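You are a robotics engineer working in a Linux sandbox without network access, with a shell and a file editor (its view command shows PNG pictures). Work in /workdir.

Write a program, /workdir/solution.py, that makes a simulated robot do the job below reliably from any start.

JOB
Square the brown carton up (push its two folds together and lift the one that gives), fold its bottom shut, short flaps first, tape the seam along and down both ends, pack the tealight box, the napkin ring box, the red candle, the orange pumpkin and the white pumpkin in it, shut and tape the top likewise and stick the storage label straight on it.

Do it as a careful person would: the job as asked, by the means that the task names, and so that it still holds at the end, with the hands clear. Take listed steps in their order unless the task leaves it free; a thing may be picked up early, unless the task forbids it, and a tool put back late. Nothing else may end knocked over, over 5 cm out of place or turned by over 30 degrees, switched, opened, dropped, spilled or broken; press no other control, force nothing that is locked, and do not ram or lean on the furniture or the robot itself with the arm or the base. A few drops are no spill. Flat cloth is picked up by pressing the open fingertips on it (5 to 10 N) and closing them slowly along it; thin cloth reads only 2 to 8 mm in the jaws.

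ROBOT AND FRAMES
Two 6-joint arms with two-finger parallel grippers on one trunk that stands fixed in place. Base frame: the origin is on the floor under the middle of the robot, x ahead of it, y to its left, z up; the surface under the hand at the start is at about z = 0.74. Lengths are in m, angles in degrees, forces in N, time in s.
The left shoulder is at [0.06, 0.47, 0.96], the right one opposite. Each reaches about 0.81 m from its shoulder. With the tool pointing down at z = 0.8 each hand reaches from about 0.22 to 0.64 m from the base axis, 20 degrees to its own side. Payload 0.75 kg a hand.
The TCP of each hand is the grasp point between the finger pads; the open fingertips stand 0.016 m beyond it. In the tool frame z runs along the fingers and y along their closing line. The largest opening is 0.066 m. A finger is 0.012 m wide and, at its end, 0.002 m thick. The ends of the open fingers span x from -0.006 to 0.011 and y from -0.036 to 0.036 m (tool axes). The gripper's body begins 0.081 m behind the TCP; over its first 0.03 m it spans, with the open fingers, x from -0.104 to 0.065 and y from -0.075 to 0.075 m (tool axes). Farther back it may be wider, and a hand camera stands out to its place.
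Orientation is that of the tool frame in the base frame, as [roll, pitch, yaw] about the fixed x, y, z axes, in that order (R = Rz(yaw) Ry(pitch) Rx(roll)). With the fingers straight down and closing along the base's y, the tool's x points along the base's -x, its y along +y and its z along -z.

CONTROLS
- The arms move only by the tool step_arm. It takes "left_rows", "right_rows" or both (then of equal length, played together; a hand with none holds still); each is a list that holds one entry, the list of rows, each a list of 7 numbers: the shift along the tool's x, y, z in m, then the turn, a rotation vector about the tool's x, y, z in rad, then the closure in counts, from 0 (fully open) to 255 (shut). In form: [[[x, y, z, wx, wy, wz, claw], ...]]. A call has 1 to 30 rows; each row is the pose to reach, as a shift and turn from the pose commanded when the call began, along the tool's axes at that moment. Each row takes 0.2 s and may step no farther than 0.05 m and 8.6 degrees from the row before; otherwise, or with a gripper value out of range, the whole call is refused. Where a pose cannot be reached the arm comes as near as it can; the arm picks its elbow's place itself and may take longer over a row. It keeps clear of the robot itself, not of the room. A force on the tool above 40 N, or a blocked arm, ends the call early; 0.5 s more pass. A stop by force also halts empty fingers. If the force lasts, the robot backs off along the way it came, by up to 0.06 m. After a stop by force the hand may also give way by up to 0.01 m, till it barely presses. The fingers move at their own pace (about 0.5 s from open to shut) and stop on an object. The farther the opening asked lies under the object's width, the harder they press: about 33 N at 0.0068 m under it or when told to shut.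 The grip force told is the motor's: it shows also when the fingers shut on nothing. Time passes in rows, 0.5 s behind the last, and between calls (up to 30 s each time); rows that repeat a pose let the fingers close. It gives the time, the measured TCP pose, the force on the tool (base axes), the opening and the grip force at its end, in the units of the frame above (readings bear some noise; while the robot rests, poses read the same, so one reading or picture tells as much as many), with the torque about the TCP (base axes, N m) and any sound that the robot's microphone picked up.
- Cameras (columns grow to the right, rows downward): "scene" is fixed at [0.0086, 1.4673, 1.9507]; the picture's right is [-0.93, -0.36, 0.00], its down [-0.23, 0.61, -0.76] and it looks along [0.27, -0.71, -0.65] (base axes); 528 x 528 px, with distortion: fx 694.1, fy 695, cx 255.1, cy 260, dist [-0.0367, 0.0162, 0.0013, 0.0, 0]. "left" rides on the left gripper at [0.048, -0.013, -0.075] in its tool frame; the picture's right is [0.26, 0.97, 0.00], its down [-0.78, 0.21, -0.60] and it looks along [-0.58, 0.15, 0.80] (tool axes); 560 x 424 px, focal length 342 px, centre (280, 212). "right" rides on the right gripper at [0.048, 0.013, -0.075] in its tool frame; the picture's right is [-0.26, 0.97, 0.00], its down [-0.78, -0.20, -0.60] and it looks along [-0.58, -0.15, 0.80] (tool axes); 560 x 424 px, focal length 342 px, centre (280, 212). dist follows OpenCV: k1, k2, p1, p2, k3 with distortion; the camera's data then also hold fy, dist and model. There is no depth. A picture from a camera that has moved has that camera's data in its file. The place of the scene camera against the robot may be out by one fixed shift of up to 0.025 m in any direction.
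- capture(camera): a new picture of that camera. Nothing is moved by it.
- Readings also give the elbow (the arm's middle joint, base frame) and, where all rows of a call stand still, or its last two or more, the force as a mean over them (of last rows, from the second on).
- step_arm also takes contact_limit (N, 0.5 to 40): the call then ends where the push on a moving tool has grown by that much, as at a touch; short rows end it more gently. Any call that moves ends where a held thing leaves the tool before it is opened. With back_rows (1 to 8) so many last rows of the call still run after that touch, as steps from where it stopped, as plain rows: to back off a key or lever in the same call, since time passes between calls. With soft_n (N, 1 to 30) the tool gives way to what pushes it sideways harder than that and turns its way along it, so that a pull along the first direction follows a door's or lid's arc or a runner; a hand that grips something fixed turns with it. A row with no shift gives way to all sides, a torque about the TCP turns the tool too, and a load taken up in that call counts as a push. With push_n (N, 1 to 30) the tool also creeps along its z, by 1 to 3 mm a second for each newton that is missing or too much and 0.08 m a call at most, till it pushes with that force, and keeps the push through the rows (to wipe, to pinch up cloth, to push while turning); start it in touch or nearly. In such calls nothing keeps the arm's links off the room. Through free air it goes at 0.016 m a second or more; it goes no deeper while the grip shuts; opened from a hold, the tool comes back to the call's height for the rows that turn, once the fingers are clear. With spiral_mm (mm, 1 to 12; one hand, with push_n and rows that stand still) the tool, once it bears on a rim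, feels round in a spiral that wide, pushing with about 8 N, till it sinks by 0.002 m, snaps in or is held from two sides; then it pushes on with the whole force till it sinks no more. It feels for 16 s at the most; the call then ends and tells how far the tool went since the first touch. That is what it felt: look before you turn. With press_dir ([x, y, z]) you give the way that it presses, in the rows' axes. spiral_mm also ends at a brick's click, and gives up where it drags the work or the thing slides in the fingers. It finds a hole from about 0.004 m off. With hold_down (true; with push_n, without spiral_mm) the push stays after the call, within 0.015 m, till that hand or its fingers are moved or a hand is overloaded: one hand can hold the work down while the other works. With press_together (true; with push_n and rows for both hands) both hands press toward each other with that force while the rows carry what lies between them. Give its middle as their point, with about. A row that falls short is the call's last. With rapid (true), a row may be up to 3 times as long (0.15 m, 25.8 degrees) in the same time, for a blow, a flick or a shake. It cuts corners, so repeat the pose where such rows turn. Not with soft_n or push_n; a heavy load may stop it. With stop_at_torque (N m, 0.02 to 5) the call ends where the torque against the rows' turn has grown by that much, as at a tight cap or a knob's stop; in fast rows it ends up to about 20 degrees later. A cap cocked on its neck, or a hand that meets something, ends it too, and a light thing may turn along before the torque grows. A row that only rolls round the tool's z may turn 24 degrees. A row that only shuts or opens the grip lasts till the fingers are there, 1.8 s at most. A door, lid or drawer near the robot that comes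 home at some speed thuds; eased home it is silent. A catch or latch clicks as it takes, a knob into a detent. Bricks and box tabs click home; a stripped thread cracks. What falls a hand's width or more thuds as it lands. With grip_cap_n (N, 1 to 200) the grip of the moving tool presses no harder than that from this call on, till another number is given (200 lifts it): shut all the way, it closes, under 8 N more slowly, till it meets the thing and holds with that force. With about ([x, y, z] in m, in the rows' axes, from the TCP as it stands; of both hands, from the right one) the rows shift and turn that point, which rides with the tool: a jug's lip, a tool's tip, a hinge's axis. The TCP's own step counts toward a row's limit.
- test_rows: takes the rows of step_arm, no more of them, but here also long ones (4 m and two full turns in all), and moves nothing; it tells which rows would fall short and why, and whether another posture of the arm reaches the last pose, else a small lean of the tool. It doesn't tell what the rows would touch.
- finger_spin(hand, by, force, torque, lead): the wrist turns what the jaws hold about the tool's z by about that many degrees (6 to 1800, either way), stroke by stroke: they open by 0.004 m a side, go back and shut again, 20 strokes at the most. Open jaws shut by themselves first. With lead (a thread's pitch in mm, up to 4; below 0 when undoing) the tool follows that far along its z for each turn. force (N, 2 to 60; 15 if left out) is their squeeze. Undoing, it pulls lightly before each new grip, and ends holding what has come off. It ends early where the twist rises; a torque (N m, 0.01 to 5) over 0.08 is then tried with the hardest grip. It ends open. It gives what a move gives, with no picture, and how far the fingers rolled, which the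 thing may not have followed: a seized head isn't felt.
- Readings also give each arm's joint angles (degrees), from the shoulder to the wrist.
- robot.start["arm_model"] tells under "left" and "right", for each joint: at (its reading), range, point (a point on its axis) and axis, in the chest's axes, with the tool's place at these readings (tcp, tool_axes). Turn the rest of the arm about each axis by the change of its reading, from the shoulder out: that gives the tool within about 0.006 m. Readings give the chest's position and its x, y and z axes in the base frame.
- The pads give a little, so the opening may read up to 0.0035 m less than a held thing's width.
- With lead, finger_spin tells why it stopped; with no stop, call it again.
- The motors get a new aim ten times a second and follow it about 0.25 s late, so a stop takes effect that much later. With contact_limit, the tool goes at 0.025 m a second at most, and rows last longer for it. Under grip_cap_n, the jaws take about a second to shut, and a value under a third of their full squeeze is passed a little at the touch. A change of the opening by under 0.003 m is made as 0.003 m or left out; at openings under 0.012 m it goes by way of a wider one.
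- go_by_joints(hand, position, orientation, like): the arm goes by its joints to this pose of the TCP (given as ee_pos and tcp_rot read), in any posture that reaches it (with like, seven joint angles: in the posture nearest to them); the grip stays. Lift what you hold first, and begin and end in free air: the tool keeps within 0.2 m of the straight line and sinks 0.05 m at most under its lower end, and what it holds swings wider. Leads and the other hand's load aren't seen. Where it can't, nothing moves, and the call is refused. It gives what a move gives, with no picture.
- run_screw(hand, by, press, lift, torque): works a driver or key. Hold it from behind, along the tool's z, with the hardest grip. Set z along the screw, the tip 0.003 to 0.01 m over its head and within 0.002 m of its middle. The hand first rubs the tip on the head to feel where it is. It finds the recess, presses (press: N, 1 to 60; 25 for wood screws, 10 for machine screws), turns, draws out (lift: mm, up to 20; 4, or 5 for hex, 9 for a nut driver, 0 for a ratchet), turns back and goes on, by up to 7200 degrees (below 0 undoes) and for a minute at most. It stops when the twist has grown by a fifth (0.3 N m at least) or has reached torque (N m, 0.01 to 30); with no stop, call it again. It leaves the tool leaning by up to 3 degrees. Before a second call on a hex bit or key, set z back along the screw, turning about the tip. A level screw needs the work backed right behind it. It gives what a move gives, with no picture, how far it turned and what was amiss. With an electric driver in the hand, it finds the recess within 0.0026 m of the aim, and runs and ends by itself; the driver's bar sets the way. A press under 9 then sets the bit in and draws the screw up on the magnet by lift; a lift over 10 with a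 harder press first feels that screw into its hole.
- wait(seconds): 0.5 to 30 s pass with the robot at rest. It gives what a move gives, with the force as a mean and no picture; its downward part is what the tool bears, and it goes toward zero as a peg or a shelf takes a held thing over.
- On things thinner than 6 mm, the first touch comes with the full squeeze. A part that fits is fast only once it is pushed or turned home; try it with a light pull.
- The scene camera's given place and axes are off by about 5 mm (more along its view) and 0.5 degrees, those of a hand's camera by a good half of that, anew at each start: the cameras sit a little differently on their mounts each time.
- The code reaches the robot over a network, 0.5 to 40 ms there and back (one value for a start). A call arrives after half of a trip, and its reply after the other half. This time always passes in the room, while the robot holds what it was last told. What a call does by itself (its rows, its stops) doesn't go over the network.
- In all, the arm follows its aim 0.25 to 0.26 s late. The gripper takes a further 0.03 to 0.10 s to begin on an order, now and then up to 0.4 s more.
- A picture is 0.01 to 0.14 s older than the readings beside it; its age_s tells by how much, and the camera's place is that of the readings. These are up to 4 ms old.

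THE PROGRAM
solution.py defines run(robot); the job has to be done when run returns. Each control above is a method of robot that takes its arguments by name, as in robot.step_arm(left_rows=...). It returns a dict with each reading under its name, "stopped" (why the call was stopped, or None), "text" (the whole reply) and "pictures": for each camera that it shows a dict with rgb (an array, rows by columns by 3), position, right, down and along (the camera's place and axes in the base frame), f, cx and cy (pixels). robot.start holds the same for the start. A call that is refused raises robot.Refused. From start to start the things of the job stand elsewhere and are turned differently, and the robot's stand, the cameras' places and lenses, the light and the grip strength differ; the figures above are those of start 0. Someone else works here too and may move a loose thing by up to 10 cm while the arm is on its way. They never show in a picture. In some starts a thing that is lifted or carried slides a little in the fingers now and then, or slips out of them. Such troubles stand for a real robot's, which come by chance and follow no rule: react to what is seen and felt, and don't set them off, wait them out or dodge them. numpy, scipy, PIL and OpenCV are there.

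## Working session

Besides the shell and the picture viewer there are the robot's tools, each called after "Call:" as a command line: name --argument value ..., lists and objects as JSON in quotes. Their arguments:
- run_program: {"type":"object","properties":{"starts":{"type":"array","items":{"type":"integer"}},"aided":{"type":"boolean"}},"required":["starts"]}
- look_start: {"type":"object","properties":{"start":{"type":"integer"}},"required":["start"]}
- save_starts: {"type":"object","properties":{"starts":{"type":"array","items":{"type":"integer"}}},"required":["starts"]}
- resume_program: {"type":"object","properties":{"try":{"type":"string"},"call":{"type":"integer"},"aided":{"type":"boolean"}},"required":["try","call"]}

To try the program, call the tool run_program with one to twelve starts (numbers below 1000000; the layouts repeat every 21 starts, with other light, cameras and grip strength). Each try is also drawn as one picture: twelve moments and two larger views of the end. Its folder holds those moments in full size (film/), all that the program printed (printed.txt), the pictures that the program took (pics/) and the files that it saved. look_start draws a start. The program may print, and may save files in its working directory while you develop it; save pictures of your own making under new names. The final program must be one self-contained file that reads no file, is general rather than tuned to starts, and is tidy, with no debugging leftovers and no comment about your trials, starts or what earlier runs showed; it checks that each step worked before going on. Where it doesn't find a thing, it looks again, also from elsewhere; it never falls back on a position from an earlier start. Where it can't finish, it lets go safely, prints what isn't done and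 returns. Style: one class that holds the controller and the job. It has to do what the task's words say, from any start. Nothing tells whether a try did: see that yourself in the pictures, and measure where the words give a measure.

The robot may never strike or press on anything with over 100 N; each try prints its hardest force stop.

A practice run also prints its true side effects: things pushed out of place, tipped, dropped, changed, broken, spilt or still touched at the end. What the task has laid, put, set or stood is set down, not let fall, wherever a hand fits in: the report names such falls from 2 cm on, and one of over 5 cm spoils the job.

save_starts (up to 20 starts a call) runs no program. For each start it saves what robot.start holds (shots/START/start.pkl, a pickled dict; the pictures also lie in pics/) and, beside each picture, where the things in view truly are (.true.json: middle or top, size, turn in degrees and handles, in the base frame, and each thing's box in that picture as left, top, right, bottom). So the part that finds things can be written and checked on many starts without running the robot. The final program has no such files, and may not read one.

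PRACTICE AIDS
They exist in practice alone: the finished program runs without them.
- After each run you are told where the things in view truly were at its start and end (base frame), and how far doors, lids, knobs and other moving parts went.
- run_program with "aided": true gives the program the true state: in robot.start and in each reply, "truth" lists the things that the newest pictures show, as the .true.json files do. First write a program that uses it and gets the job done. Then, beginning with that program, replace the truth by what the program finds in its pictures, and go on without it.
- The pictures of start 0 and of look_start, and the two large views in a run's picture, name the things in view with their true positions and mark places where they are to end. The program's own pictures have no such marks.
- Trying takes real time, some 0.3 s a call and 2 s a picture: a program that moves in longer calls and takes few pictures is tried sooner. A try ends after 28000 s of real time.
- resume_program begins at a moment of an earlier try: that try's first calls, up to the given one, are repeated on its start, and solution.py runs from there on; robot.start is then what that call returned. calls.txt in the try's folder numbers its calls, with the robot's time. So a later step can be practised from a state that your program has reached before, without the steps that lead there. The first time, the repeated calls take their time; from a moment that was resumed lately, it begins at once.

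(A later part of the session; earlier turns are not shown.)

```bash
cd /workdir && cat src/50_tape.py
```

```text
    # ---------------------------------------------------------------- taping

    @staticmethod
    def gun_lift(place, grip, last, first):
        """Tool poses that take the gun off the table, rolled on edge first so that its weight cannot twist it in the pads."""
        edge = pose([0, -0.04, -0.029])
        rolled = [place @ edge @ pose(rotation=turn(X, angle)) @ inverse(edge) @ grip for angle in np.linspace(first, last, 3)]
        return [*rolled, pose(0.16 * Z) @ rolled[-1]]

    def at_roller(self, y, z, lean):
        """Pose of the right hand from which the gun hangs with its roller at a place in the plane of the seam."""
        rotation = turn(X, -lean) @ np.column_stack([-Z, -Y, -X])
        return self.carton.frame @ at_tip([0, y, z], rotation, ROLLER) @ inverse(self.arms["right"].grip)

    def fetch_gun(self):
        arm = self.arms["right"]

        def lift(*rolls):
            return self.gun_lift(place, GUN_GRIP, *rolls)

        def take(last, first):
            grip = self.things[GUN] @ pose(rotation=turn(X, first)) @ GUN_GRIP
            return [grip @ pose(-0.07 * Z), grip, *self.gun_lift(self.things[GUN], GUN_GRIP, last, first)[1:]]

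        arm.claw, arm.point = OPEN, TIP * Z
        plan = self.come_to("right", GUN, lambda: self.begin("right", take, GUN_ROLLS, self.room(GUN)))
        self.move(0.06, exact=True, right=plan.path[1])
        place = self.things[GUN]
        if self.gun_place is None:
            self.gun_place = place
        self.grasp("right", GUN, 200, (0.017, 0.027))
        arm.grip = inverse(GUN_GRIP)
        arm.load, arm.point = (0.5, apply(arm.grip, [0.128, 0.01, 0])), apply(arm.grip, ROLLER)
        rolls = [(last, first) for last, first in GUN_ROLLS if last <= plan.option[0] and first == plan.option[1]]
        self.move(0.06, 30, right=self.plan("right", lift, rolls, self.room("table")).path[1:])
        self.report_gun()

    def return_gun(self):
        def lay(*rolls):
            return self.gun_lift(pose(0.001 * Z) @ self.gun_place, inverse(self.arms["right"].grip), *rolls)[::-1]

        path = self.begin("right", lay, GUN_ROLLS, self.room("table")).path
        self.move(0.08, exact=True, right=blend(*path[:2], 0.9))
        self.move(0.04, 30, right=path[1:])
        self.release("right")
        self.move(right=path[-1] @ pose(-0.07 * Z))
        self.gun_place = None

    def measure_gun(self):
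        """Show the gun to the left camera, to learn just how it hangs in the right hand."""
        arm = self.arms["right"]

        def show(y):
            return [self.at_roller(y, TABLE + 0.29 - self.carton.frame[2, 3], 0)]

        self.begin("right", show, [(-0.17,), (-0.12,)])
        frame = self.tool("right") @ arm.grip
        views = [self.view_of("left", apply(frame, 0.1 * X), bearing, 15, 0.33) for bearing in (-30, 10)]
        frame, quality = max((self.fit_thing(GUN, views, frame @ GUN_GRIP @ pose(rotation=turn(Y, twist)) @ inverse(GUN_GRIP),
                                             (0.006, 0.002, 0.005, 0.03, 0.07, 0.02)) for twist in (0, -12, 12)), key=lambda fit: fit[1])
        self.report_gun(frame, quality, views)
        if quality < 0.25:
            raise Unfinished("the tape gun does not hang as it should")
        arm.grip = inverse(self.tool("right")) @ frame
        arm.point = apply(arm.grip, ROLLER)

    def tape_seam(self):
        """Lay the tape up one end, along the seam and down the other end, while the left hand holds the flaps shut."""
        arm = self.arms["right"]
        if not arm.holds:
            self.fetch_gun()
        self.measure_gun()
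        self.see_carton(("left", "left"), skew=0.5, flaps=(5, 1, 5, 1))
        box = self.carton.frame
        top = CREASE[0] + CARD / 2
        over, beside = top + ROLLER_RADIUS, HALF[1] + CARD / 2 + ROLLER_RADIUS

        def roll(first, last):
            return [self.at_roller(*station) for station in (
                (-beside - 0.025, 0.03, 0), (-beside, 0.01, first), (-beside, over, first), (-0.1, over, 0), (0, over, 0), (0.11, over, 0),
                (beside + 0.005, top, last), (beside, 0.01, last))]

        def bear(x, y, bearing, lean):
            return [box @ at_tip([x, y, top + z], turn(Z, bearing) @ turn(Y, lean) @ aim(-Z, -Y)) for z in (0.072 if x == 0 else 0.03, 0.005)]

        def hold(path):
            self.move(exact=True, left=path[0])
            self.move(0.03, left=path[1])
            self.press(left=-10 * Z)
            self.st("hold")
            if abs(self.tip("left")[2] - box[2, 3] - top - 0.004) > 0.008:
                raise Unfinished("the flaps do not close under the left hand")

        plan = self.begin("right", roll, list(itertools.product((-40, -25, -10), (60, 55, 50, 40, 30))), self.room("carton", "table"), 0.022)
        first, last = plan.option
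        self.arms["left"].claw, self.arms["left"].point = OPEN, TIP * Z
        hold(self.begin("left", bear, [(0, 0.06, 90, lean) for lean in (40, 30, 50)]).path)
        self.set_roller(-beside, 0.03, 0, Y, 0.015, learn=True)
        laid = self.stamp_wall(-beside, np.linspace(0.01, top - 0.007, 5), first)
        self.stamp(-beside + 0.0035, over - 0.0035, first / 2, unit(Y - Z), (5,))
        self.set_roller(-0.115, over, 0, -Z, 0.012, learn=True)
        laid += self.roll_along((-0.115, over), (-0.01, over), 0, -7.5 * Z)
        swept = sum([self.arm_solids("right", q) for q in self.follow("right", arm.goal, plan.path[4:])[::3]], [])
        aside = self.plan("left", bear, list(itertools.product([0.06], (0.05, 0.08), (45, 30, 15), (50, 60))), swept, 0.03)
        self.move(0.06, pushes={"left": 0 * Z}, left=self.shifted("left", 0.025 * Z))
        self.arms["left"].claw = closure(0.03)
        hold(aside.path)
        laid += self.roll_along((0.008, over), (0.108, over), 0, -7.5 * Z)
        self.stamp(0.115, over, 0, -Z, (7,))
        self.stamp(beside - 0.0035, over - 0.0035, last / 2, unit(-Y - Z), (5,))
        self.set_roller(beside, top - 0.001, last, -Y)
        laid += self.roll_along((beside, top - 0.001), (beside, 0.02), last, -5.5 * Y)
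        self.say("laid", np.array(laid, int))
        self.move(0.04, 20, right=self.at_roller(beside, 0.02, min(last, 38)))
        self.report_gun()
        self.move(0.04, pushes={"right": 0 * Z}, right=self.at_roller(beside + 0.04, 0.03, last - 20))
        self.report_gun()
        self.move(0.06, pushes={"left": 0 * Z}, left=self.shifted("left", 0.05 * Z))
        self.carton.upper[:] = 90
        self.draw_in_gun()
        self.report_gun()
        if "snap" not in self.heard:
            raise Unfinished("the tape is not cut")

    def draw_in_gun(self):
        """Tuck the gun in with elbow and wrist, so that the shoulder can raise it."""
        self.rest("left")
        q = np.degrees(self.arms["right"].goal)
        self.swing(right=np.radians([[*q[:2], 20, *q[3:]], [*q[:2], 20, 85, -102, -150], [q[0], 15, 70, 85, -102, -120]]))

    def roller_miss(self, most):
        """How far the roller is from where it is meant to be, in the carton's axes."""
        miss = (self.tip("right") - apply(self.goal("right"), self.arms["right"].point)) @ self.carton.frame[:3, :3]
        if np.linalg.norm(miss) > most:
            raise Unfinished("the roller runs off its way")
        return miss

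    def set_roller(self, y, z, lean, way, clear=0.005, learn=False):
        """Lift the roller off and set it lightly on another place; the touch may also teach just where it is in the hand."""
        arm, way = self.arms["right"], self.carton.frame[:3, :3] @ way
        off = self.shifted("right", -0.005 * unit(arm.push)) if arm.push.any() else self.goal("right")
        self.move(0.05, pushes={"right": 0 * Z}, right=[off] * 2)
        self.move(0.05, exact=True, right=pose(-clear * way) @ self.at_roller(y, z, lean))
        self.move(0.02, pushes={"right": 2 * way}, right=self.at_roller(y, z, lean))
        if learn:
            self.press(right=(2.2 - 1.5 * way[2]) * way)
            beyond = self.carton.frame[:3, :3] @ self.roller_miss(0.02) @ way
            self.report_gun(tag="learn")
            arm.grip = inverse(self.tool("right")) @ pose((0.001 - beyond) * way) @ self.tool("right") @ arm.grip
            arm.point = apply(arm.grip, ROLLER)

    def stamp(self, y, z, lean, way, forces):
        """Press the tape on at one place, no harder than it takes to hear it come off the roll."""
        self.heard = ""
        self.set_roller(y, z, lean, way)
        for force in forces:
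            self.press(right=force * self.carton.frame[:3, :3] @ way)
            self.report_gun(tag=force)
            self.roller_miss(0.03)
            if "rip" in self.heard:
                return True
        return False

    def stamp_wall(self, y, heights, lean):
        """Press the tape on an end wall place by place, for rolling there would pry the gun from the pads."""
        laid = [False]
        for z in heights:
            laid.append(self.stamp(y, z, lean, -np.sign(y) * Y, (4.8,) if laid[-1] else (4.8, 5.6, 6.4)))
        return laid[1:]

    def roll_along(self, start, end, lean, push):
        """Roll from one place to another; tell for each stretch whether tape was heard coming off the roll."""
        laid, drag, way = [], 0.0, unit([0, *np.subtract(end, start)])
        for y, z in np.linspace(start, end, int(np.linalg.norm(np.subtract(end, start)) / 0.018) + 2):
            self.move(0.04, pushes={"right": self.carton.frame[:3, :3] @ (push + drag * way)}, right=[self.at_roller(y, z, lean)] * 2)
            self.report_gun(tag=round(drag, 1))
            drag = np.clip(drag - 100 * self.roller_miss(0.025) @ way, 0, 3)
            laid.append("rip" in self.heard)
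            self.heard = ""
        return laid
```

```bash
cd /workdir && cat src/40_carton.py
```

```text
    # ---------------------------------------------------------------- the carton

    def see_carton(self, hands=HANDS, **doubts):
        """Look at the carton from two sides and bring its state up to date."""
        middle = self.carton.frame[:3, 3]
        for bearings in ((-35, 25), (25, -25)):
            views = [self.view_of(hand, middle + 0.02 * Z, bearing, 50, 0.37) for hand, bearing in zip(hands, bearings)]
            carton, quality = self.fit_carton(views, self.carton, **doubts)
            if quality < GOOD_FIT:
                for dx, dy in itertools.product(np.linspace(-0.1, 0.1, 6), repeat=2):
                    moved = carton_at(pose([dx, dy, 0]) @ self.carton.frame, self.carton.skew, self.carton.upper, self.carton.lower)
                    carton, quality = max((carton, quality), self.fit_carton(views, moved, **{**doubts, "shift": 0.015, "yaw": 8}),
                                          key=lambda fit: fit[1])
            carton, quality = self.fit_carton(views, carton, **{**doubts, "shift": 0.003, "yaw": 1})
            self.report_carton(carton, quality, views)
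            if quality > FAIR_FIT:
                self.carton = carton
                return views
        raise Unfinished("the carton is not as it should be")

    def floor(self):
        """Frame on the table under the lower wall of the lying carton."""
        return self.carton.frame @ inverse(lying_carton(np.eye(4), self.carton.skew + 90).frame)

    @staticmethod
    def at_fold(floor, hand, point, lean=0):
        """Pose of a hand at a fold.

        The left bears on it with both fingertips; the right with one, while the other lies on top and sets its height.
        """
        rotation = turn(X, -24 - lean) @ aim(-Z, X) if hand == "left" else turn(X, 12 + lean) @ aim(-Z, Y)
        return floor @ at_tip(point, rotation, FOLD_TIP[hand])

    def plan_folds(self, floor):
        """Where along its folds the hands have most room to take the flat carton: that place, and their plans."""
        def reach_down(hand, along):
            return [self.at_fold(floor, hand, [along, FOLD[hand] - SIDE[hand] * 0.011, height]) for height in (0.1, 0)]

        found = []
        for along in (0, 0.02, -0.02, 0.04, -0.04):
            plans = {hand: self.best(hand, reach_down, [(hand, along * share)], self.room("table", "carton"), FOLD_JAWS[hand])
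                     for hand, share in zip(HANDS, (0.4, 1))}
            if all(plans.values()):
                found.append((min(0.008, *[plan.room for plan in plans.values()]) - abs(along) / 20, plans))
        return max(found, key=lambda entry: entry[0], default=(-1, None))

    def make_room(self):
        """Slide the flat carton a little if there is no room for the fingers beside its folds."""
        floor = self.floor()
        if self.plan_folds(floor)[0] > 0.001:
            return
        outline = block_points([-0.142, FOLD["right"], 0.01], [0.142, FOLD["left"], 0.01], 0.02)
        best = (-np.inf, None)
        for dx, dy, yaw in itertools.product((0, -0.03, 0.03), np.arange(-0.06, 0.061, 0.02), (0, -12, 12)):
            moved = floor @ pose([dx, dy - 0.085, 0], turn(Z, yaw)) @ pose([0, 0.085, 0])
            effort = (np.hypot(dx, dy) + abs(yaw) / 300) / 25
            if (0.008 - effort > best[0] and apply(moved, -0.085 * Y)[0] > self.table_edge + 0.1
                    and clearance(apply(moved, outline), self.room("table", "carton")) > 0.004):
                best = max(best, (self.plan_folds(moved)[0] - effort, moved), key=lambda entry: entry[0])
        if best[0] < self.plan_folds(floor)[0]:
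            return

        def slide(hand, lean):
            spot = np.array([0, -0.085 - 0.14 * SIDE[hand], 0.012])
            jaws = unit(np.cross(apply(inverse(floor), SHOULDER[hand]) - spot, Z))
            touch = at_tip(spot, turn(jaws, -lean) @ aim(-Z, jaws))
            return [pose(0.06 * Z) @ floor @ touch, floor @ touch, best[1] @ touch, pose(0.06 * Z) @ best[1] @ touch]

        paths = {hand: self.begin(hand, slide, [(hand, lean) for lean in (25, 40, 55)], self.room("table", "carton")).path
                 for hand in HANDS}
        for stage, force in ((1, 0), (1, 5), (2, 5), (2, 0), (3, 0)):
            self.move(0.04, pushes={hand: -force * Z for hand in HANDS}, **{hand: paths[hand][stage] for hand in HANDS})
        self.carton = lying_carton(best[1], 2)
        self.see_carton(skew=0, flaps=0)

    def square_up(self):
        """Push the folds together, lift the right one and bend the walls past square, so that they stay so."""
        self.see_carton(flaps=0)
        self.make_room()
        floor = self.floor()
        plans = self.plan_folds(floor)[1]
        if not plans:
            raise Unfinished("the carton's folds are out of reach")
        level = {hand: 0.0 for hand in HANDS}
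        inward = np.clip(floor[1, 3] - 0.02, 0, 0.11)

        def place(hand, y, z, lean=0):
            return self.at_fold(floor, hand, [plans[hand].option[1], y, level[hand] + z], lean)

        def beside(out, *heights):
            return {hand: place(hand, FOLD[hand] - SIDE[hand] * out, z) for hand, z in zip(HANDS, heights)}

        def squeeze(force):
            return {hand: SIDE[hand] * force * floor[:3, 1] for hand in HANDS}

        def bend(force, *stations):
            paths = {hand: [] for hand in HANDS}
            for opening, tilt, corner in stations:
                corner -= np.interp(opening + tilt, [42, 90], [0, inward])
                left = corner * Y + turn(X, tilt) @ [0, 0.24, 0] + Z * min(0.005, tilt / 1000 - 0.003)
                right = corner * Y - turn(X, tilt - opening) @ [0, 0.171, 0] + 0.001 * Z
                paths["left"].append(place("left", *left[1:], tilt / 3))
                paths["right"].append(place("right", *right[1:], min(opening / 6, 7) + tilt * 0.95))
            self.move(0.05, pushes=squeeze(force), **paths)
            off = np.linalg.norm(left - right) - np.linalg.norm((self.tip("left") - self.tip("right")) @ floor[:3, 1:3])
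            self.st(f"bend {off * 1e3:.0f}")
            if force > 2 and abs(off) > 0.014:
                raise Unfinished("the carton's fold " + ("slips from the fingers" if off > 0 else "does not give"))

        for hand in HANDS:
            self.arms[hand].point, self.arms[hand].claw = FOLD_TIP[hand], closure(FOLD_JAWS[hand])
            self.travel(hand, plans[hand].posture)
        self.move(0.08, exact=True, **beside(0.011, 0.017, 0.02))
        self.feel(-Z, 0.04, *HANDS)
        level = {hand: self.tip(hand)[2] - floor[2, 3] for hand in HANDS}
        self.say("level", level); self.st("felt")
        self.move(0.02, **beside(0.011, 0.002, 0.003))
        self.move(0.02, **beside(0.0, 0.002, 0.003))
        self.move(0.01, pushes=squeeze(4), **beside(0.0, -0.003, 0.003))
        self.st("pinch")
        for force, opening in ((4, 9), (8, 9), (12, 9), (12, 13), (9, 20), (6, 30), (4, 42)):
            bend(force, *[(opening, 0, -0.12)] * 2)
        bend(3, (55, 0, -0.12), (62, 10, -0.118), (70, 25, -0.11), (80, 32, -0.1))
        bend(3, (90, 40, -0.09), (105, 48, -0.07), (120, 54, -0.05), (132, 59, -0.034))
        self.pause(7)
        bend(1.5, (125, 50, -0.05), (115, 40, -0.07), (105, 25, -0.09))
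        bend(0.5, (97, 10, -0.1), (88, 8, -0.1))
        self.move(0.05, pushes=squeeze(0), left=self.shifted("left", floor[:3, :3] @ [0, 0.05, 0.07]),
                  right=self.shifted("right", floor[:3, :3] @ [0, -0.08, 0.02]))
        self.claw(1, right=OPEN)
        self.carton = lying_carton(floor @ pose((0.01 - inward) * Y), 88)
        self.see_carton(skew=8, flaps=0)
        if abs(self.carton.skew) > 25:
            raise Unfinished("the carton does not stay square")

    def work_place(self):
        """Where on the table the standing carton is clear of things and within both hands' reach."""
        outline = block_points([-0.09, -0.125, 0.03], [0.09, 0.125, 0.03], 0.02)
        solids = self.room("table", "carton")

        def cost(place):
            x, y, yaw = place
            frame = pose([x, y, TABLE], turn(Z, yaw))
            beyond = [np.linalg.norm(apply(frame, wrist) - SHOULDER[hand]) - 0.575 for hand, wrist in FAR_WRISTS]
            beyond += [1.5 * (0.045 - clearance(apply(frame, outline), solids)), max(self.table_edge + 0.125, 0.35) - x]
            return (np.maximum(beyond, 0) ** 2).sum() + 1e-6 * (yaw - 30) ** 2 + 1e-3 * ((WORK_PLACE - [x, y]) ** 2).sum()

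        x, y, yaw = min(itertools.product(np.arange(0.32, 0.48, 0.01), np.arange(-0.12, 0.14, 0.01), range(20, 55, 5)), key=cost)
        self.say("work place", x, y, yaw, np.sqrt(cost((x, y, yaw))))
        return pose([x, y, TABLE], turn(Z, yaw))

    def tip_carton(self, ends):
        """Clamp the carton by its end walls and set it down in that one of some poses which leaves the hands most room.

        The fingertips meet the walls nearly end on, for only their pads grip card.
        """
        start = self.carton.frame

        def way(end):
            lifted, over = [pose((TABLE + 0.195 - frame[2, 3]) * Z) @ frame for frame in (start, end)]
            return [start, lifted, blend(lifted, over, 0.5), over, pose(0.012 * Z) @ end, pose(-0.001 * Z) @ end]

        def clamp(hand, end, aside, roll, lean):
            wall = inverse(start) @ wall_frame(self.carton, 2 + int(SIDE[hand]))
            touch = wall @ at_tip([CARD / 2, SIDE[hand] * aside, 0], turn(X, roll) @ turn(Y, lean) @ aim(-X, Y))
            return [start @ touch @ pose(-0.025 * Z), *[frame @ touch for frame in way(end)], end @ touch @ pose(-0.025 * Z)]

        def choices(hand, end, aside):
            return hand, clamp, list(itertools.product([hand], [end], [aside], range(-180, 180, 15), (9, -5))), self.room("carton")

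        best, paths = (-np.inf,), {}
        for choice in itertools.product(ends, (0.02, 0.035, 0.05)):
            plans = [self.best(*choices(hand, *choice)) for hand in HANDS]
            best = max(best, (min(plan.room if plan else -1 for plan in plans), *choice), key=lambda entry: entry[0])
            if best[0] > 0.008:
                break
        end, frames = best[1], way(best[1])

        def squeeze(frame, force):
            return {hand: SIDE[hand] * force * frame[:3, 1] for hand in HANDS}

        for hand in HANDS:
            self.arms[hand].point, self.arms[hand].claw = TIP * Z, OPEN
            paths[hand] = self.begin(*choices(hand, *best[1:])).path
        self.settle(*HANDS)
        self.move(0.04, **{hand: paths[hand][1] for hand in HANDS})
        self.press(**squeeze(start, 5.5))
        for stage, frame in enumerate(frames[1:], 2):
            self.st("carry")
            if abs(np.linalg.norm(self.tip("left") - self.tip("right")) - 2 * HALF[1] - CARD) > 0.015:
                raise Unfinished("the carton is not between the hands")
            self.move(0.06, 30, pushes=squeeze(frame, 5.5), **{hand: paths[hand][stage] for hand in HANDS})
        self.carton.frame = end
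        self.press(**squeeze(end, 0))
        self.move(0.05, **{hand: paths[hand][-1] for hand in HANDS})
        self.st("down")

    def stand_up(self):
        """Stand the lying carton at the work place with its bottom up."""
        self.tip_carton([self.work_place() @ pose((CREASE[0] + FLAP) * Z)])

    def lay_down(self):
        """Lay the carton on its side again."""
        self.see_carton(skew=1, flaps=0)
        place = self.work_place() @ pose([-0.035, 0, HALF[0] + CARD / 2])
        self.tip_carton([place @ pose(rotation=turn(Z, yaw) @ turn(Y, -90)) for yaw in (0, -15, -30)])

    def set_upright(self):
        """Take the lying carton by its uppermost flap and set it on its taped bottom."""
        self.see_carton(skew=0, flaps=0)
        start, end = self.carton.frame, self.work_place() @ pose((CREASE[0] + CARD / 2) * Z, turn(Y, 180))
        flap = inverse(start) @ flap_frame(self.carton, 0, 0, -1)
        over = end @ pose([-0.04, 0, -0.06])
        frames = [start, pose(0.03 * Z) @ blend(start, over, 0.25), over, end @ pose([-0.004, 0, -0.008]), end]

        def pinch(along, slant, jaws):
            grip = flap @ at_tip([0, -along, FLAP - 0.022], turn(X, slant) @ aim(-Z, jaws * X))
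            return [start @ grip @ pose(-0.05 * Z), *[frame @ grip for frame in frames], end @ grip @ pose(-0.05 * Z)]

        places = [(0, 30), (0.03, 33), (0.06, 33), (0.1, 45), (0.1, 60)]
        path = self.begin("left", pinch, [(*place, jaws) for place in places for jaws in (-1, 1)], self.room("carton")).path
        self.move(0.06, exact=True, left=path[1])
        self.claw(6, 22, left=SHUT)
        self.st("pinched")
        if self.arms["left"].width < 0.001:
            raise Unfinished("the fingers miss the carton's flap")
        for tool in path[2:-1]:
            self.move(0.06, 30, left=tool)
            self.st("upright")
        self.settle("left")
        self.carton = carton_at(end @ pose(rotation=turn(Y, 180)), lower=(90, 90, 90, 90))
        self.claw(3, 200, left=OPEN)
        self.move(left=path[-1])

    def fold_short_flaps(self):
        """Fold both short flaps at once, well past level, so that they stay nearly shut."""
        self.see_carton(skew=6)
        square = carton_at(self.carton.frame @ pose(rotation=turn(Z, self.carton.skew / 2)))
        first = self.carton.upper[1::2].min()
        angles = [first - 12, *np.linspace(first, 121, 7)]

        def flap(hand, angle):
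            return flap_frame(square, 2 + int(SIDE[hand]), angle)

        def fold(hand, flattest):
            path = [at_tip(apply(flap(hand, angle), [np.interp(angle, [60, 110], [0.003, 0.0055]), 0, np.interp(angle, [60, 133], [0.06, 0.045])]),
                           flap(hand, 0)[:3, :3] @ turn(Y, np.interp(angle, [95 - flattest, 60, 90, 133], [flattest, 35, 30, 22])) @ aim(-Z, -Y))
                    for angle in angles]
            return [path[0] @ pose(-0.015 * Z), *path, pose(0.1 * Z) @ path[-1] @ pose(rotation=turn(Y, -15))]

        paths = {}
        for hand in HANDS:
            self.arms[hand].point, self.arms[hand].claw = TIP * Z, OPEN
            paths[hand] = self.begin(hand, fold, [(hand, 82), (hand, 76)]).path
        self.move(0.08, exact=True, **{hand: paths[hand][1] for hand in HANDS})
        for stage, angle in enumerate(angles[1:], 2):
            self.move(0.045, pushes={hand: -min((angle - first) / 9, 4) * flap(hand, angle)[:3, 0] for hand in HANDS},
                      **{hand: paths[hand][stage] for hand in HANDS})
            self.st(f"short {angle:.0f}")
        self.pause(9)
        self.move(0.08, pushes={hand: 0 * Z for hand in HANDS}, **{hand: paths[hand][-1] for hand in HANDS})
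        self.carton = carton_at(square.frame, 0, (0, 78, 0, 78), self.carton.lower)
        self.see_carton(flaps=(3, 10, 3, 10))
        if self.carton.upper[1::2].min() < 65:
            raise Unfinished("the short flaps do not stay down")

    def fold_long_flaps(self):
        """Hold the short flaps down with one hand and fold the long ones over them by pressing on their corners."""
        carton = self.carton

        def wedge(lean):
            return [carton.frame @ at_tip([x, 0, CREASE[1] + z], turn(X, lean) @ turn(Y, tilt) @ aim(-Z, Y))
                    for x, z, tilt in ((-0.03, 0.125, -35), (0.002, 0.06, -18), (0.002, 0.03, -12), (0.002, -0.015, -10))]

        def on_corner(hand, side, skew, angle, above=0.0):
            end, aside = -SIDE[hand], -0.002 * side
            corner = apply(inverse(carton.frame) @ flap_frame(carton, side, angle), FLAP * Z) + [aside, 0.118 * end, above + 0.002]
            return carton.frame @ at_tip(corner, turn(Z, skew) @ turn(X, 18 * end) @ aim(-end * Y, -end * Z), FINGER_BACK * [1, end, 1])

        def press(hand, side, skew):
            first = carton.upper[side]
            path = [on_corner(hand, side, skew, *stage) for stage in ((first, 0.04), (first,), (60,), (89,), (70,), (55,), (55, 0.035))]
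            return [*path, path[-1] @ pose(-0.07 * Z)]

        def prepare(hand, side):
            self.arms[hand].claw, self.arms[hand].point = 250, FINGER_BACK * [1, -SIDE[hand], 1]
            plans[hand] = self.begin(hand, press, [(hand, side, skew) for skew in (0, -15, 15, -30, 30)], self.room("carton"), 0)
            self.move(0.08, exact=True, **{hand: on_corner(*plans[hand].option, carton.upper[side], 0.008)})

        def fold(hand, *angles):
            side = plans[hand].option[1]
            for angle in [angle for angle in angles if angle > carton.upper[side] - 8]:
                short = (self.tool(hand) - self.goal(hand))[2, 3]
                force = np.clip(200 * short - self.arms[hand].push[2], 4, 9) + 3 * (angle > 85) if angle > 30 else 5
                self.move(0.035, pushes={hand: -force * Z}, **{hand: on_corner(*plans[hand].option, angle)})
                carton.upper[side] = angle
                self.st(f"long {angle} {force:.1f}")

        def leave(hand):
            self.move(0.06, pushes={hand: 0 * Z}, **{hand: plans[hand].path[-4:-2]})
            self.move(**{hand: plans[hand].path[-2:]})

        leans, plans = [(lean,) for lean in (0, 4, -4)], {}
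        second = "right" if self.best("right", wedge, leans, ()) else "left"
        first = OTHER[second]
        hold = self.begin(second, wedge, leans).path
        prepare(first, 0)
        self.move(0.08, exact=True, **{second: hold[1:3]})
        self.move(0.04, **{second: hold[3]})
        fold(first, 0, 15, 30, 45)
        self.move(0.08, **{second: hold[2::-1]})
        fold(first, 56, 67, 78, 89)
        prepare(second, 2)
        fold(second, 0, 15, 30, 36)
        leave(first)
        fold(second, 45, 56, 67, 78, 89)
        self.pause(14)
        leave(second)
        for arm in self.arms.values():
            arm.point, arm.claw = TIP * Z, OPEN
        carton.upper[:] = 52, 88, 52, 88
        self.see_carton(skew=1, flaps=(10, 2, 10, 2))
        if self.carton.upper[::2].min() < 35:
            raise Unfinished("the long flaps do not stay folded")
```

```bash
cd /workdir && cat src/60_pack.py src/70_label.py; cat dev/h.py dev/go.py dev/ed.py
```

```text
    # ---------------------------------------------------------------- packing

    @staticmethod
    def item_grip(pitch, yaw, tilt=0):
        """Tool pose about an item's middle: pitched about the jaws' line, and tilted along it."""
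        side = turn(Z, yaw) @ turn(Y, tilt)
        return pose(side @ Z * (0.007 + abs(tilt) / 3000), side @ turn(X, -pitch) @ aim(-Z, X))

    def inside(self, frame):
        """Whether a thing lies within the carton's walls."""
        return (np.abs(apply(inverse(self.carton.frame), frame[:3, 3])) < (*HALF, CREASE[0])).all()

    def ways_in(self, name, grip):
        """The choices for lowering an item, held with a grip, into the carton.

        The hand leans across the carton, so that its rail stays in the middle while its fingers reach one of two rows.
        """
        points, half = apply(grip, SHAPES[name][0][1]), SHAPES[name][0][1].max(0)
        packed = self.room("table", "carton", name)

        def held(row, pitch):
            return turn(Y, -23 * row) @ turn(X, -pitch) @ aim(-Z, X)

        def lower(level, row, y, pitch):
            rotation = held(row, pitch)
            bottom = FLOOR + 0.002 + level - CREASE[0] - (points @ rotation.T)[:, 2].min()
            return [self.carton.frame @ pose([0.035 * row, along, z], turned) for along, z, turned in (
                (min(y, 0), 0.19, held(row, 35)), (y, 0.1, rotation), (y, bottom + 0.02, rotation), (y, bottom, rotation))]

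        def choices(places):
            free = [(level, row, y) for level, row, y in places if clearance(
                apply(self.carton.frame @ pose([0.045 * row, y, level - 0.026], turn(Z, 90)), block_points(-half, half)), packed) > 0]
            return "left", lower, [(*place, pitch) for place in free for pitch in (0, 10, 20, 25, 30, -6)
                                   if (held(place[1], pitch) @ grip[:3, 2])[2] > (0.86 if name in ROUND else 0.91)], packed + carton_solids(self.carton)[:8], 0.056

        usual = choices([(0, 1, y) for y in (0.06, 0.004, -0.054, -0.062)] if name in ROUND else [(0, -1, y) for y in (0.048, -0.05)])
        return usual if usual[2] else choices(itertools.product((0, 0.04), (-1, 1), np.arange(-0.07, 0.061, 0.01)))

    def ways_to_take(self, name):
        """The choices for taking an item squarely, with a grip that also fits into the carton."""
        def take(*angles):
            grip = self.things[name] @ self.item_grip(*angles)
            return [grip @ pose(-0.06 * Z), grip, pose(0.06 * Z) @ grip]

        pitches = [pitch for pitch in (0, 10, 20, 30, 40) if self.can(*self.ways_in(name, inverse(self.item_grip(pitch, 90))))]
        yaws = range(0, 360, 20) if name in ROUND else (90, -90)
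        return "left", take, list(itertools.product(pitches, yaws)), self.room("table", name)

    def take_item(self, name, ways):
        """Grip an item in one of the ways that ways(name) gives, and tell the rest of that path."""
        self.arms["left"].claw, self.arms["left"].point = OPEN, TIP * Z
        path = self.come_to("left", name, lambda: self.begin(*ways(name))).path
        self.move(0.06, exact=True, left=path[1])
        self.grasp("left", name, 11, (0.034, 0.06))
        return path[2:]

    def ways_to_shift(self, name):
        """The choices for moving an item, with whatever grip reaches it, to a free spot near the left arm."""
        start, solids = self.things[name], self.room("table", name)
        spots = [np.array([x, y, start[2, 3]]) for x in np.arange(self.table_edge + 0.07, 0.64, 0.03) for y in np.arange(0.17, 0.55, 0.03)]
        spots = [spot for spot in spots if np.linalg.norm(spot - SHOULDER["left"]) < 0.61 and clearance(spot[None], solids, 0.1) > 0.06]
        spots.sort(key=lambda spot: abs(np.linalg.norm(spot - start[:3, 3]) - 0.08))

        def shift(angles, spot=start[:3, 3], lift=0.002):
            grip = start @ self.item_grip(*angles)
            end = pose(spot - start[:3, 3]) @ grip
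            return [grip @ pose(-0.06 * Z), grip, pose(lift * Z) @ grip, pose(lift * Z) @ end, end]

        grips = itertools.product((0, 20, 30, 40), range(0, 360, 10), (0,) if name in ROUND else (0, 12, -12, 22, -22))
        askew = {grip: np.hypot(grip[1] % 180 - 90, grip[2]) * (name not in ROUND) for grip in grips}
        angles = self.plan("left", shift, [(grip,) for grip in sorted(askew, key=askew.get) if askew[grip] < 38], solids).option
        return "left", shift, [(*angles, spot, lift) for lift in (0.002, 0.048) for spot in spots[:10]], solids

    def shift_item(self, name):
        self.move(0.08, exact=True, left=self.take_item(name, self.ways_to_shift))
        self.release("left")
        self.move(left=self.goal("left") @ pose(-0.06 * Z))

    def clear_way(self):
        """Bring items aside that the standing carton would cut off from the left hand."""
        for name in ITEMS:
            way = np.linspace(SHOULDER["left"][:2], self.things[name][:2, 3])
            if np.linalg.norm(way - WORK_PLACE, axis=1).min() < 0.16:
                self.shift_item(name)

    def look_inside(self, name, near, within):
        """Look down into the open carton, bring its place up to date and tell whether an item shows in it, if only in the shade."""
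        view = self.view_of("left", apply(self.carton.frame, -0.04 * Z), 0, 80, 0.36)
        carton, quality = self.fit_carton([view], self.carton, 0.005, 2, 0, 2)
        self.report_carton(carton, quality, [view])
        if quality < FAIR_FIT or gap(carton.frame, self.carton.frame)[0] > 0.004:
            self.see_carton(("left", "left"), skew=0)
        brighter = SimpleNamespace(**{**vars(view), "rgb": view.rgb * 2.2})
        return any(self.recognise(name, [picture], near, within) and self.inside(self.things[name]) for picture in (view, brighter))

    def pack(self, name):
        """Take an item from the table and set it down in a free place in the carton."""
        if not self.can(*self.ways_to_take(name)):
            self.shift_item(name)
        self.move(0.08, left=self.take_item(name, self.ways_to_take))
        plan = self.begin(*self.ways_in(name, self.arms["left"].grip))
        path, row = plan.path, plan.option[1]
        for tool in path[1:]:
            self.move(0.07, 30, exact=tool is not path[-1], left=tool)
            self.st("in", "l")
        if self.arms["left"].width < 0.034:
            raise Unfinished(f"the {name} is no longer in the hand")
        self.release("left", min(self.arms["left"].width + 0.013, 0.064))
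        self.things[name] = pose(0.008 * row * self.carton.frame[:3, 0]) @ self.things[name]
        self.move(0.08, 30, left=path[-2::-1])
        self.look_inside(name, self.things[name], 0.025)

    # ---------------------------------------------------------------- the label

    def fetch_label(self):
        """Pinch the label's free end and draw it off its feeder."""
        arm = self.arms["right"]

        def peel(yaw, pitch):
            rotation = turn(Y, pitch) @ turn(Z, yaw) @ aim(X, Z)
            return [self.things[LABEL] @ at_tip([x, 0, z], rotation)
                    for x, z in ((-0.1, 0.03), (-0.07, 0), (-0.043, -0.004), (-0.055, 0.015), (-0.1, 0.13))]

        arm.claw, arm.point = closure(0.022), TIP * Z
        options = list(itertools.product((0, 15, -15, 30, -30), (35, 40, 45, 50)))
        plan = self.come_to("right", LABEL, lambda: self.begin("right", peel, options, self.room(LABEL), 0.022))
        place = self.things[LABEL]
        for tool in plan.path[1:3]:
            self.move(0.04, exact=True, right=tool)
        self.grasp("right", LABEL, 200, (-0.002, 0.004))
        arm.grip = inverse(at_tip([-0.043, 0, 0], turn(Y, -DROOP) @ turn(Z, plan.option[0]) @ aim(X, Z)))
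        self.move(0.04, right=plan.path[3:])
        frame, quality = self.fit_thing(LABEL, [self.look("right")], place, (0.002, 0.002, 0.001, 0, 0, 0.02))
        self.report_label("left behind", quality)
        if quality > 0.45:
            arm.holds, self.things[LABEL] = None, frame
            raise Unfinished("the label stays on its feeder")

    def stick_label(self):
        """Lay the label on the top along the seam, hold it down while the fingers leave it, and press it on all over."""
        arm = self.arms["right"]
        self.see_carton(("left", "left"), skew=0, flaps=0)
        if not arm.holds:
            self.fetch_label()
        top = self.carton.frame @ pose((CREASE[0] + CARD / 2) * Z, turn(Z, 90))

        def lay(aside):
            return [top @ at_tip([x, aside, z], turn(Y, pitch + DROOP), -0.043 * X) @ inverse(arm.grip) for x, z, pitch in (
                (-0.028, 0.11, 20), (-0.028, 0.07, 20), (-0.031, 0.05, 25), (-0.036, 0.025, 38), (-0.038, 0.012, 47),
                (-0.08, 0.012, 47), (-0.12, 0.07, 47))]

        def bear(x, lean=35):
            return [top @ at_tip([x, aside, z], turn(Y, lean) @ aim(-Z, -Y)) for z in (0.035, 0.014, 0.004)]

        def dab(x):
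            self.move(0.06, pushes={"left": 0 * Z}, left=[self.shifted("left", 0.01 * Z), bear(x)[1]])
            self.move(0.03, pushes={"left": -8 * Z}, left=[bear(x)[2]] * 3)

        aside, = self.begin("right", lay, [(-0.044,), (0.044,)], self.room("carton")).option
        frame = self.tool("right") @ arm.grip
        views = [self.view_of("left", frame[:3, 3], 0, 55, 0.25)]
        frame, quality = self.fit_thing(LABEL, views, frame, (0.003, 0.006, 0, 0, 0, 0.12))
        self.report_label("in hand", quality, frame, views)
        if quality > 0.3:
            arm.grip = inverse(self.tool("right")) @ frame
        path = lay(aside)
        self.arms["left"].claw, self.arms["left"].point = closure(0.045), TIP * Z
        self.begin("left", bear, [(0.09,)])
        self.move(0.05, exact=True, right=path[:2])
        self.move(0.03, 20, right=path[2:5])
        self.report_label("laid")
        dab(0.017)
        self.release("right", 0.017)
        self.move(0.03, right=path[5:])
        self.report_label("left")
        for x in (0.047, 0.03, 0, -0.03, -0.047):
            dab(x)
        self.move(0.06, pushes={"left": 0 * Z}, left=self.shifted("left", 0.05 * Z))
        wanted = self.things[LABEL] = top @ pose(aside * Y)
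        self.rest("right")
        views = [self.view_of("left", wanted[:3, 3], 0, 70, 0.25)]
        frame, quality = self.fit_thing(LABEL, views, wanted, (0.008, 0.008, 0.001, 0, 0, 0.1))
        self.report_label("stuck", quality, frame, views)
        if quality < 0.3 or gap(frame, wanted)[1] > 8:
            raise Unfinished("the label is not straight on the top")
import sys, os, pickle, time
sys.path.insert(0,'/workdir/dev')
from job import *
np.set_printoptions(precision=4,suppress=True,linewidth=200)
DRY=[]
class Proxy:
    def __init__(s,r): s.r=r; s.n=0; s.start=r.start; s.Refused=r.Refused; s.T={}; s.fresh=set(); s.up(r.start)
    def up(s,x):
        s.fresh=set()
        for t in x.get('truth',[]) or []:
            n=t['name'].replace('brown carton ',''); s.T[n]=t; s.fresh.add(n)
    def __getattr__(s,k):
        f=getattr(s.r,k)
        def g(**a):
            x=f(**a); s.n+=1; s.up(x)
            extra=[l for l in x['text'].split('\n') if not l.startswith(('time:','left_','right_','chest','taken','stops so far','stopped in','heard: rip')) and 'joints allow' not in l]
            if x.get('stopped') or extra: [print(f'[{s.n}] !! {k}',x.get('stopped'),extra,file=f,flush=True) for f in (sys.stdout,open('log.txt','a'))]
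            return x
        return g
class Dev(CartonPacker):
    def __init__(self,robot,state=None):
        if state is None: super().__init__(Proxy(robot))
        else:
            d=pickle.load(open(state if state[0]=='/' else '/workdir/runs/'+state+'.pkl','rb')); n=d.pop('_n'); T=d.pop('_T')
            self.__dict__.update(d); self.robot=Proxy(robot); self.robot.n=n; self.robot.T={**T,**self.robot.T}; self.heard=''
            fresh=CartonPacker(robot) if 'left_joint angles' in robot.start else None
            for h in HANDS:
                for k,v in fresh.arms[h].__dict__.items(): self.arms[h].__dict__.setdefault(k,v)
            for k,v in fresh.__dict__.items(): self.__dict__.setdefault(k,v)
            if 'time' in robot.start: print('resumed',n,self.reply['time'],robot.start['time'])
        os.makedirs('v',exist_ok=True)
    def say(self,*a): print(f'[{self.robot.n} {self.reply["time"]:.0f}s]',*[round(float(x),4) if isinstance(x,(float,np.floating)) else x for x in a],flush=True,file=open('log.txt','a'))
    def note(self,reply):
        super().note(reply)
        with open('log.pk','ab') as f: pickle.dump({h:(self.robot.n,reply['time'],a.sent,a.read,a.goal,a.push,np.array(reply[h+'_force']),np.array(reply[h+'_moment']),a.width) for h,a in self.arms.items()},f)
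        return reply
    def mark(self,name):
        self.note(self.robot.wait(seconds=0.5))
        d={k:v for k,v in self.__dict__.items() if k!='robot'}; d['_n']=self.robot.n; d['_T']=self.robot.T
        pickle.dump(d,open(name+'.pkl','wb')); self.say('MARK',name)
    def look(self,hand,tag=''):
        v=super().look(hand); v.truth={k:self.robot.T[k] for k in self.robot.fresh}; v.tools={h:self.tool(h) for h in HANDS}; v.n=self.robot.n
        pickle.dump(v,open(f'v/{self.robot.n:04d}_{hand}{tag}.pkl','wb')); cv2.imwrite(f'v/{self.robot.n:04d}_{hand}{tag}.jpg',v.rgb[...,::-1])
        return v
    def report_carton(self,c,q,views):
        T=self.robot.T; e=''
        if 'left wall' in T and 'right wall' in T:
            B=true_box(self,0); e='err %s y%.1f'%(((c.frame-B)[:3,3]*1e3).round(),(np.degrees(np.arctan2(-c.frame[0,1],c.frame[1,1])-np.arctan2(B[1,0],B[0,0]))+90)%180-90)
        self.say('carton q%.2f'%q,e,'skew %.1f'%c.skew,c.upper.round()); self.st('',''); pickle.dump((self.carton,c,[v.n for v in views]),open(f'v/{self.robot.n:04d}.fit','wb'))
        for v in views: cv2.imwrite(f'v/{v.n:04d}_fit.jpg',draw(v,carton_solids(c)))
    def report_thing(self,name,frame,match,q):
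        t=self.robot.T.get({GUN:'red tape gun',LABEL:'storage label'}.get(name,name)); e=''
        if t: e=((frame[:3,3]-np.array(t['handles'][0] if name==GUN else t['centre']))*1e3).round(),'y%.0f'%((np.degrees(np.arctan2(frame[1,0],frame[0,0]))-t['yaw']+45)%90-45)
        self.say('see',name,'m%.2f q%.2f'%(match,q),*e)
    def report_gun(self,frame=None,q=0,views=(),tag=''):
        arm=self.arms['right']; G=self.tool('right')@arm.grip; g=self.robot.T.get('red tape gun'); B=self.carton.frame
        if frame is not None:
            D=inverse(G)@frame; self.say('gun fit q%.2f'%q,(D[:3,3]*1e3).round(),np.degrees(rotvec(D[:3,:3])).round(1)); G=frame
            for v in views:
                im=np.ascontiguousarray(v.rgb[...,::-1]); im[~v.clear]//=2
                for _,p in SHAPES[GUN]+[(0,lathe([(.012,-.025),(.012,.025)],ROLLER[:2]))]: cv2.polylines(im,[cv2.convexHull(project(v,apply(G,p))[0].round().astype(np.int32))],True,(255,255,0))
                cv2.imwrite(f'v/{v.n:04d}_fit.jpg',im)
        e=''
        if g:
            hd=np.array(g['handles'][0]); d=G[:3,:3].T@(np.array(g['centre'])-hd); T=self.robot.T
            sw=np.cross(unit([.0934,.017,0]),unit(d)); ro=hd+G[:3,:3]@cv2.Rodrigues(sw)[0]@[.237,-.032,0]
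            e='true',(apply(inverse(true_box(self,0)),ro)*1e3).round().astype(int),'sw',np.degrees(sw[1:]).round().astype(int)
        self.say(tag,(apply(inverse(B)@G,ROLLER)*1e3).round().astype(int),*e,'w%.1f F%d q2 %.1f'%(arm.width*1e3,np.linalg.norm(arm.force),np.degrees(arm.asked-arm.read)[1]),self.heard.replace('heard: ',''))
    def report_label(self,tag,q=0,frame=None,views=()):
        if not views: self.snap()
        t=self.robot.T.get('storage label'); arm=self.arms['right']; e=''
        if t:
            F=self.tool('right')@arm.grip if arm.holds and tag!='laid' else self.carton.frame@pose(.058*Z,turn(Z,90))
            e=(apply(inverse(F),t['centre'])*1e3).round(),'tilt',t['tilt'],'y%.0f'%((t['yaw']-np.degrees(np.arctan2(F[1,1],F[0,1]))+45)%90-45)
        if frame is not None: D=inverse(F)@frame if t else frame; e=(*e,'fit',(D[:3,3]*1e3).round(),np.degrees(rotvec(D[:3,:3])).round(1))
        for v in views:
            im=np.ascontiguousarray(v.rgb[...,::-1]); cv2.polylines(im,[cv2.convexHull(project(v,apply(frame,SHAPES[LABEL][0][1]))[0].round().astype(np.int32))],True,(255,0,0)); cv2.imwrite(f'v/{v.n:04d}_fit.jpg',im)
        self.say('label',tag,'q%.2f'%q,*e)
    def snap(self,tag=''):
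        p=self.robot.capture(camera='scene')['pictures']['scene']; cv2.imwrite(f'v/{self.robot.n:04d}_scene{tag}.jpg',p['rgb'][...,::-1])
    def st(self,tag='',hands='lr'):
        T=self.robot.T; F=self.robot.fresh
        a=' '.join(''.join(w[0] for w in n.split())+f'={T[n]["now"]:.1f}' for n in sorted(F) if 'now' in T[n] and abs(T[n]['now'])>0.6 and not('bottom' in n and abs(T[n]['now']-90)<.6) and n!='back wall' and not(n=='left wall' and 'right wall' in F))
        c=T['brown carton'] if 'brown carton' in F else None
        self.say(tag,a,'C(%d %d %d y%d t%d)'%(*np.round(np.array(c['centre'])*1e3),c['yaw'],c['tilt']) if c else '',*['|%s e%d,%d,%d F%.1f,%.1f,%.0f w%.1f'%(h[0],*np.round((self.tool(h)-self.goal(h))[:3,3]*1e3),*self.felt(h),self.arms[h].width*1e3) for h in HANDS if h[0] in hands])

def readlog(run):
    out=[]
    with open(f'/workdir/runs/{run}/log.pk','rb') as f:
        while True:
            try: out.append(pickle.load(f))
            except EOFError: return out
def true_box(J,off=(-0.001,0.005,0)):
    T=J.robot.T; l,r=np.array(T['left wall']['centre']),np.array(T['right wall']['centre']); d=l-r
    return pose((l+r)/2+off,turn(Z,np.degrees(np.arctan2(-d[0],d[1]))))

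def draw(v,solids):
    im=np.ascontiguousarray(v.rgb[...,::-1]); im[~v.clear]//=2
    P=np.vstack([apply(f,corners(-h,h)) for f,h in solids]); l,t=along_lines(P,np.vstack([BLOCK_EDGES+k for k in range(0,len(P),8)]),.006)
    S=P[l[:,0]]*(1-t)+P[l[:,1]]*t
    for c,r in project(v,S[~hidden(v.frame[:3,3],S,solids)])[0].round().astype(int):
        if 0<=c<560 and 0<=r<424: im[r,c]=(255,255,0)
    return im
"""go.py STATE step step ...  -> writes solution.py"""
import sys,build; build.write()
st=sys.argv[1]; steps=sys.argv[2:]
open('/workdir/solution.py','w').write(f'''import sys; sys.path.insert(0,'/workdir/dev')
from h import *
def run(robot):
    J=Dev(robot{'' if st=='-' else ','+repr(st)})
    for s in {steps!r}:
        exec(s if '.' in s else 'J.'+s+('' if '(' in s else '()'))
        if '.' not in s: J.mark(s.split('(')[0]+('2' if os.path.exists(s.split('(')[0]+'.pkl') else ''))
''')
def sub(f,a,b):
    f='/workdir/'+(f if '/' in f else 'src/'+[n for n in __import__('os').listdir('/workdir/src') if n.startswith(f)][0])
    s=open(f).read(); assert s.count(a)==1,(f,a,s.count(a)); open(f,'w').write(s.replace(a,b))
def between(f,a,b,new):
    """replace from the start of a up to (not including) b; b None = end"""
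    f='/workdir/'+(f if '/' in f else 'src/'+[n for n in __import__('os').listdir('/workdir/src') if n.startswith(f)][0])
    s=open(f).read(); assert s.count(a)==1,(f,a,s.count(a)); i=s.index(a); j=s.index(b,i+1) if b else len(s); open(f,'w').write(s[:i]+new+s[j:])
```

```bash
cd /workdir && ls runs/070_start13 | head -30; tail -42 runs/070_start13/log.txt | cut -c1-260; tail -12 runs/070_start13/calls.txt | cut -c1-200
```

```text
calls.txt
film
film.png
fold_long_flaps.pkl
fold_short_flaps.pkl
log.pk
log.txt
pics
printed.txt
rest.pkl
solution.py
v
[540 926s]  [   6 -166  229] true [   4 -169  223] sw [1 0] w21.8 F8 q2 -2.0 
[546 934s] carton q0.61 err [0. 2. 1.] y-0.0 skew 2.4 [53. 88. 53. 89.]
[546 934s]  btf=53.2 ftf=53.1 ltf=88.9 rtf=88.9 rw=87.8 C(449 27 797 y-60 t90)
[546 934s] plan right roll [-40, 55] 16
[547 939s] plan left bear [0, 0.06, 90, 30] 50
[553 947s] hold btf=90.2 ftf=90.2 ltf=89.9 lw=87.8 rtf=89.9 C(447 29 797 y-60 t90) |l e-2,0,0 F-3.4,5.1,19 w65.2 |r e0,-1,-2 F-12.4,-10.5,14 w21.8
[557 951s] learn [  -1 -131   29] true [  -2 -136   24] sw [1 0] w21.8 F5 q2 -0.5 
[562 958s] 4.8 [  -1 -135   10] true [   0 -136    3] sw [1 2] w21.8 F11 q2 -1.8 rip
[566 962s] 4.8 [  -1 -134   19] true [  -3 -135   12] sw [1 2] w21.8 F12 q2 -2.0 
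[571 967s] 4.8 [  -1 -134   30] true [  -3 -135   23] sw [1 2] w21.8 F12 q2 -1.9 rip
[575 970s] 4.8 [  -2 -133   41] true [  -4 -134   33] sw [1 2] w21.8 F12 q2 -1.6 
[579 974s] 4.8 [  -2 -132   51] true [  -2 -136   42] sw [1 3] w22.0 F11 q2 -1.7 rip
[584 980s] 5 [  -1 -128   66] true [  -2 -132   59] sw [1 2] w21.8 F6 q2 -0.1 rip
[589 987s] learn [   2 -116   73] true [   0 -117   67] sw [1 0] w21.8 F6 q2 0.2 rip
[590 988s] 0.0 [  -3 -114   69] true [  -4 -117   67] sw [1 1] w21.8 F2 q2 -0.9 rip
[591 989s] 0.0 [  -1 -100   69] true [  -1 -101   68] sw [1 0] w21.8 F9 q2 0.5 
[592 990s] 0.3 [ -2 -83  69] true [ -5 -84  68] sw [0 0] w21.8 F8 q2 0.6 rip
[593 992s] 0.5 [ -3 -61  69] true [ -6 -64  68] sw [1 0] w21.8 F8 q2 0.7 rip
[594 993s] 0.4 [ -2 -43  69] true [ -5 -46  67] sw [0 0] w21.8 F8 q2 0.5 rip
[595 994s] 0.2 [ -1 -28  69] true [ -2 -30  68] sw [1 0] w21.8 F8 q2 0.5 rip
[596 996s] 0.3 [-1 -9 69] true [ -3 -12  68] sw [1 0] w21.8 F8 q2 0.5 rip
[596 996s] plan left bear [0.06, 0.05, 45, 50] 19
[601 1002s] hold btf=90.3 ftf=90.3 ltf=90.0 lw=87.7 rtf=90.0 C(447 29 797 y-60 t90) |l e2,-2,1 F2.2,-2.4,13 w29.5 |r e1,3,-1 F3.2,3.1,-1 w21.8
[602 1003s] 0.0 [ 0  5 68] true [-2  3 68] sw [1 0] w21.8 F7 q2 0.4 rip
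[603 1005s] 0.3 [-1 25 68] true [-4 24 67] sw [0 0] w21.8 F8 q2 0.5 rip
[604 1006s] 0.2 [-3 43 68] true [-3 41 68] sw [1 0] w21.8 F9 q2 0.6 
[605 1007s] 0.0 [ 0 56 68] true [-2 54 68] sw [1 0] w21.8 F9 q2 0.3 rip
[606 1009s] 0.2 [ 0 73 68] true [-3 71 68] sw [0 0] w21.8 F8 q2 0.3 rip
[607 1010s] 0.4 [-1 95 68] true [-2 92 67] sw [1 1] w21.8 F7 q2 0.1 rip
[608 1011s] 0.0 [  1 106  68] true [ -1 104  68] sw [1 0] w21.8 F7 q2 0.3 rip
[612 1015s] 7 [ -2 116  68] true [ -3 114  68] sw [0 0] w21.8 F8 q2 0.4 
[616 1021s] 5 [  2 129  63] true [  1 129  60] sw [ 0 -1] w21.8 F6 q2 -0.3 
[620 1027s] 0.0 [  7 120  51] true [  4 136  32] sw [-1 -8] w23.6 F5 q2 -1.1 rip
[621 1028s] 0.0 [  6 118  42] true [  4 134  22] sw [ 0 -8] w23.6 F5 q2 -1.2 
[622 1029s] 0.0 [  7 118  33] true [  4 135  13] sw [-1 -8] w23.6 F3 q2 -0.6 rip
[623] !! step_arm None ['heard: snap, rip']
[623 1030s] 0.1 [  7 118  20] true [  4 134  -1] sw [-1 -8] w23.6 F3 q2 -0.5 snap, rip
[623 1030s] laid [1 0 1 0 1 1 0 1 1 1 1 1 1 1 0 1 1 1 1 1 0 1 1]
[624] !! step_arm None ['heard: snap']
[624 1032s]  [  5 119  16] true [  6 142  -3] sw [ 0 -9] w23.8 F4 q2 -1.4 snap
[625 1034s]  [ -2 176  17] true [ -2 202   2] sw [ 0 -9] w23.8 F7 q2 -1.7 snap
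[628] !! step_arm stopped in row 15 (right hand): the force on the tool passed its limit at 40 N (the readings are from after the stop); the commanded pose is now the measured one []
619 1025.6 s step_arm
620 1026.6 s step_arm
621 1027.7 s step_arm
622 1028.8 s step_arm
623 1029.9 s step_arm
624 1032.1 s step_arm
625 1033.6 s step_arm
626 1035.1 s step_arm
627 1039.0 s step_arm
628 1042.4 s step_arm
629 1043.1 s go_by_joints
630 1043.9 s go_by_joints
```

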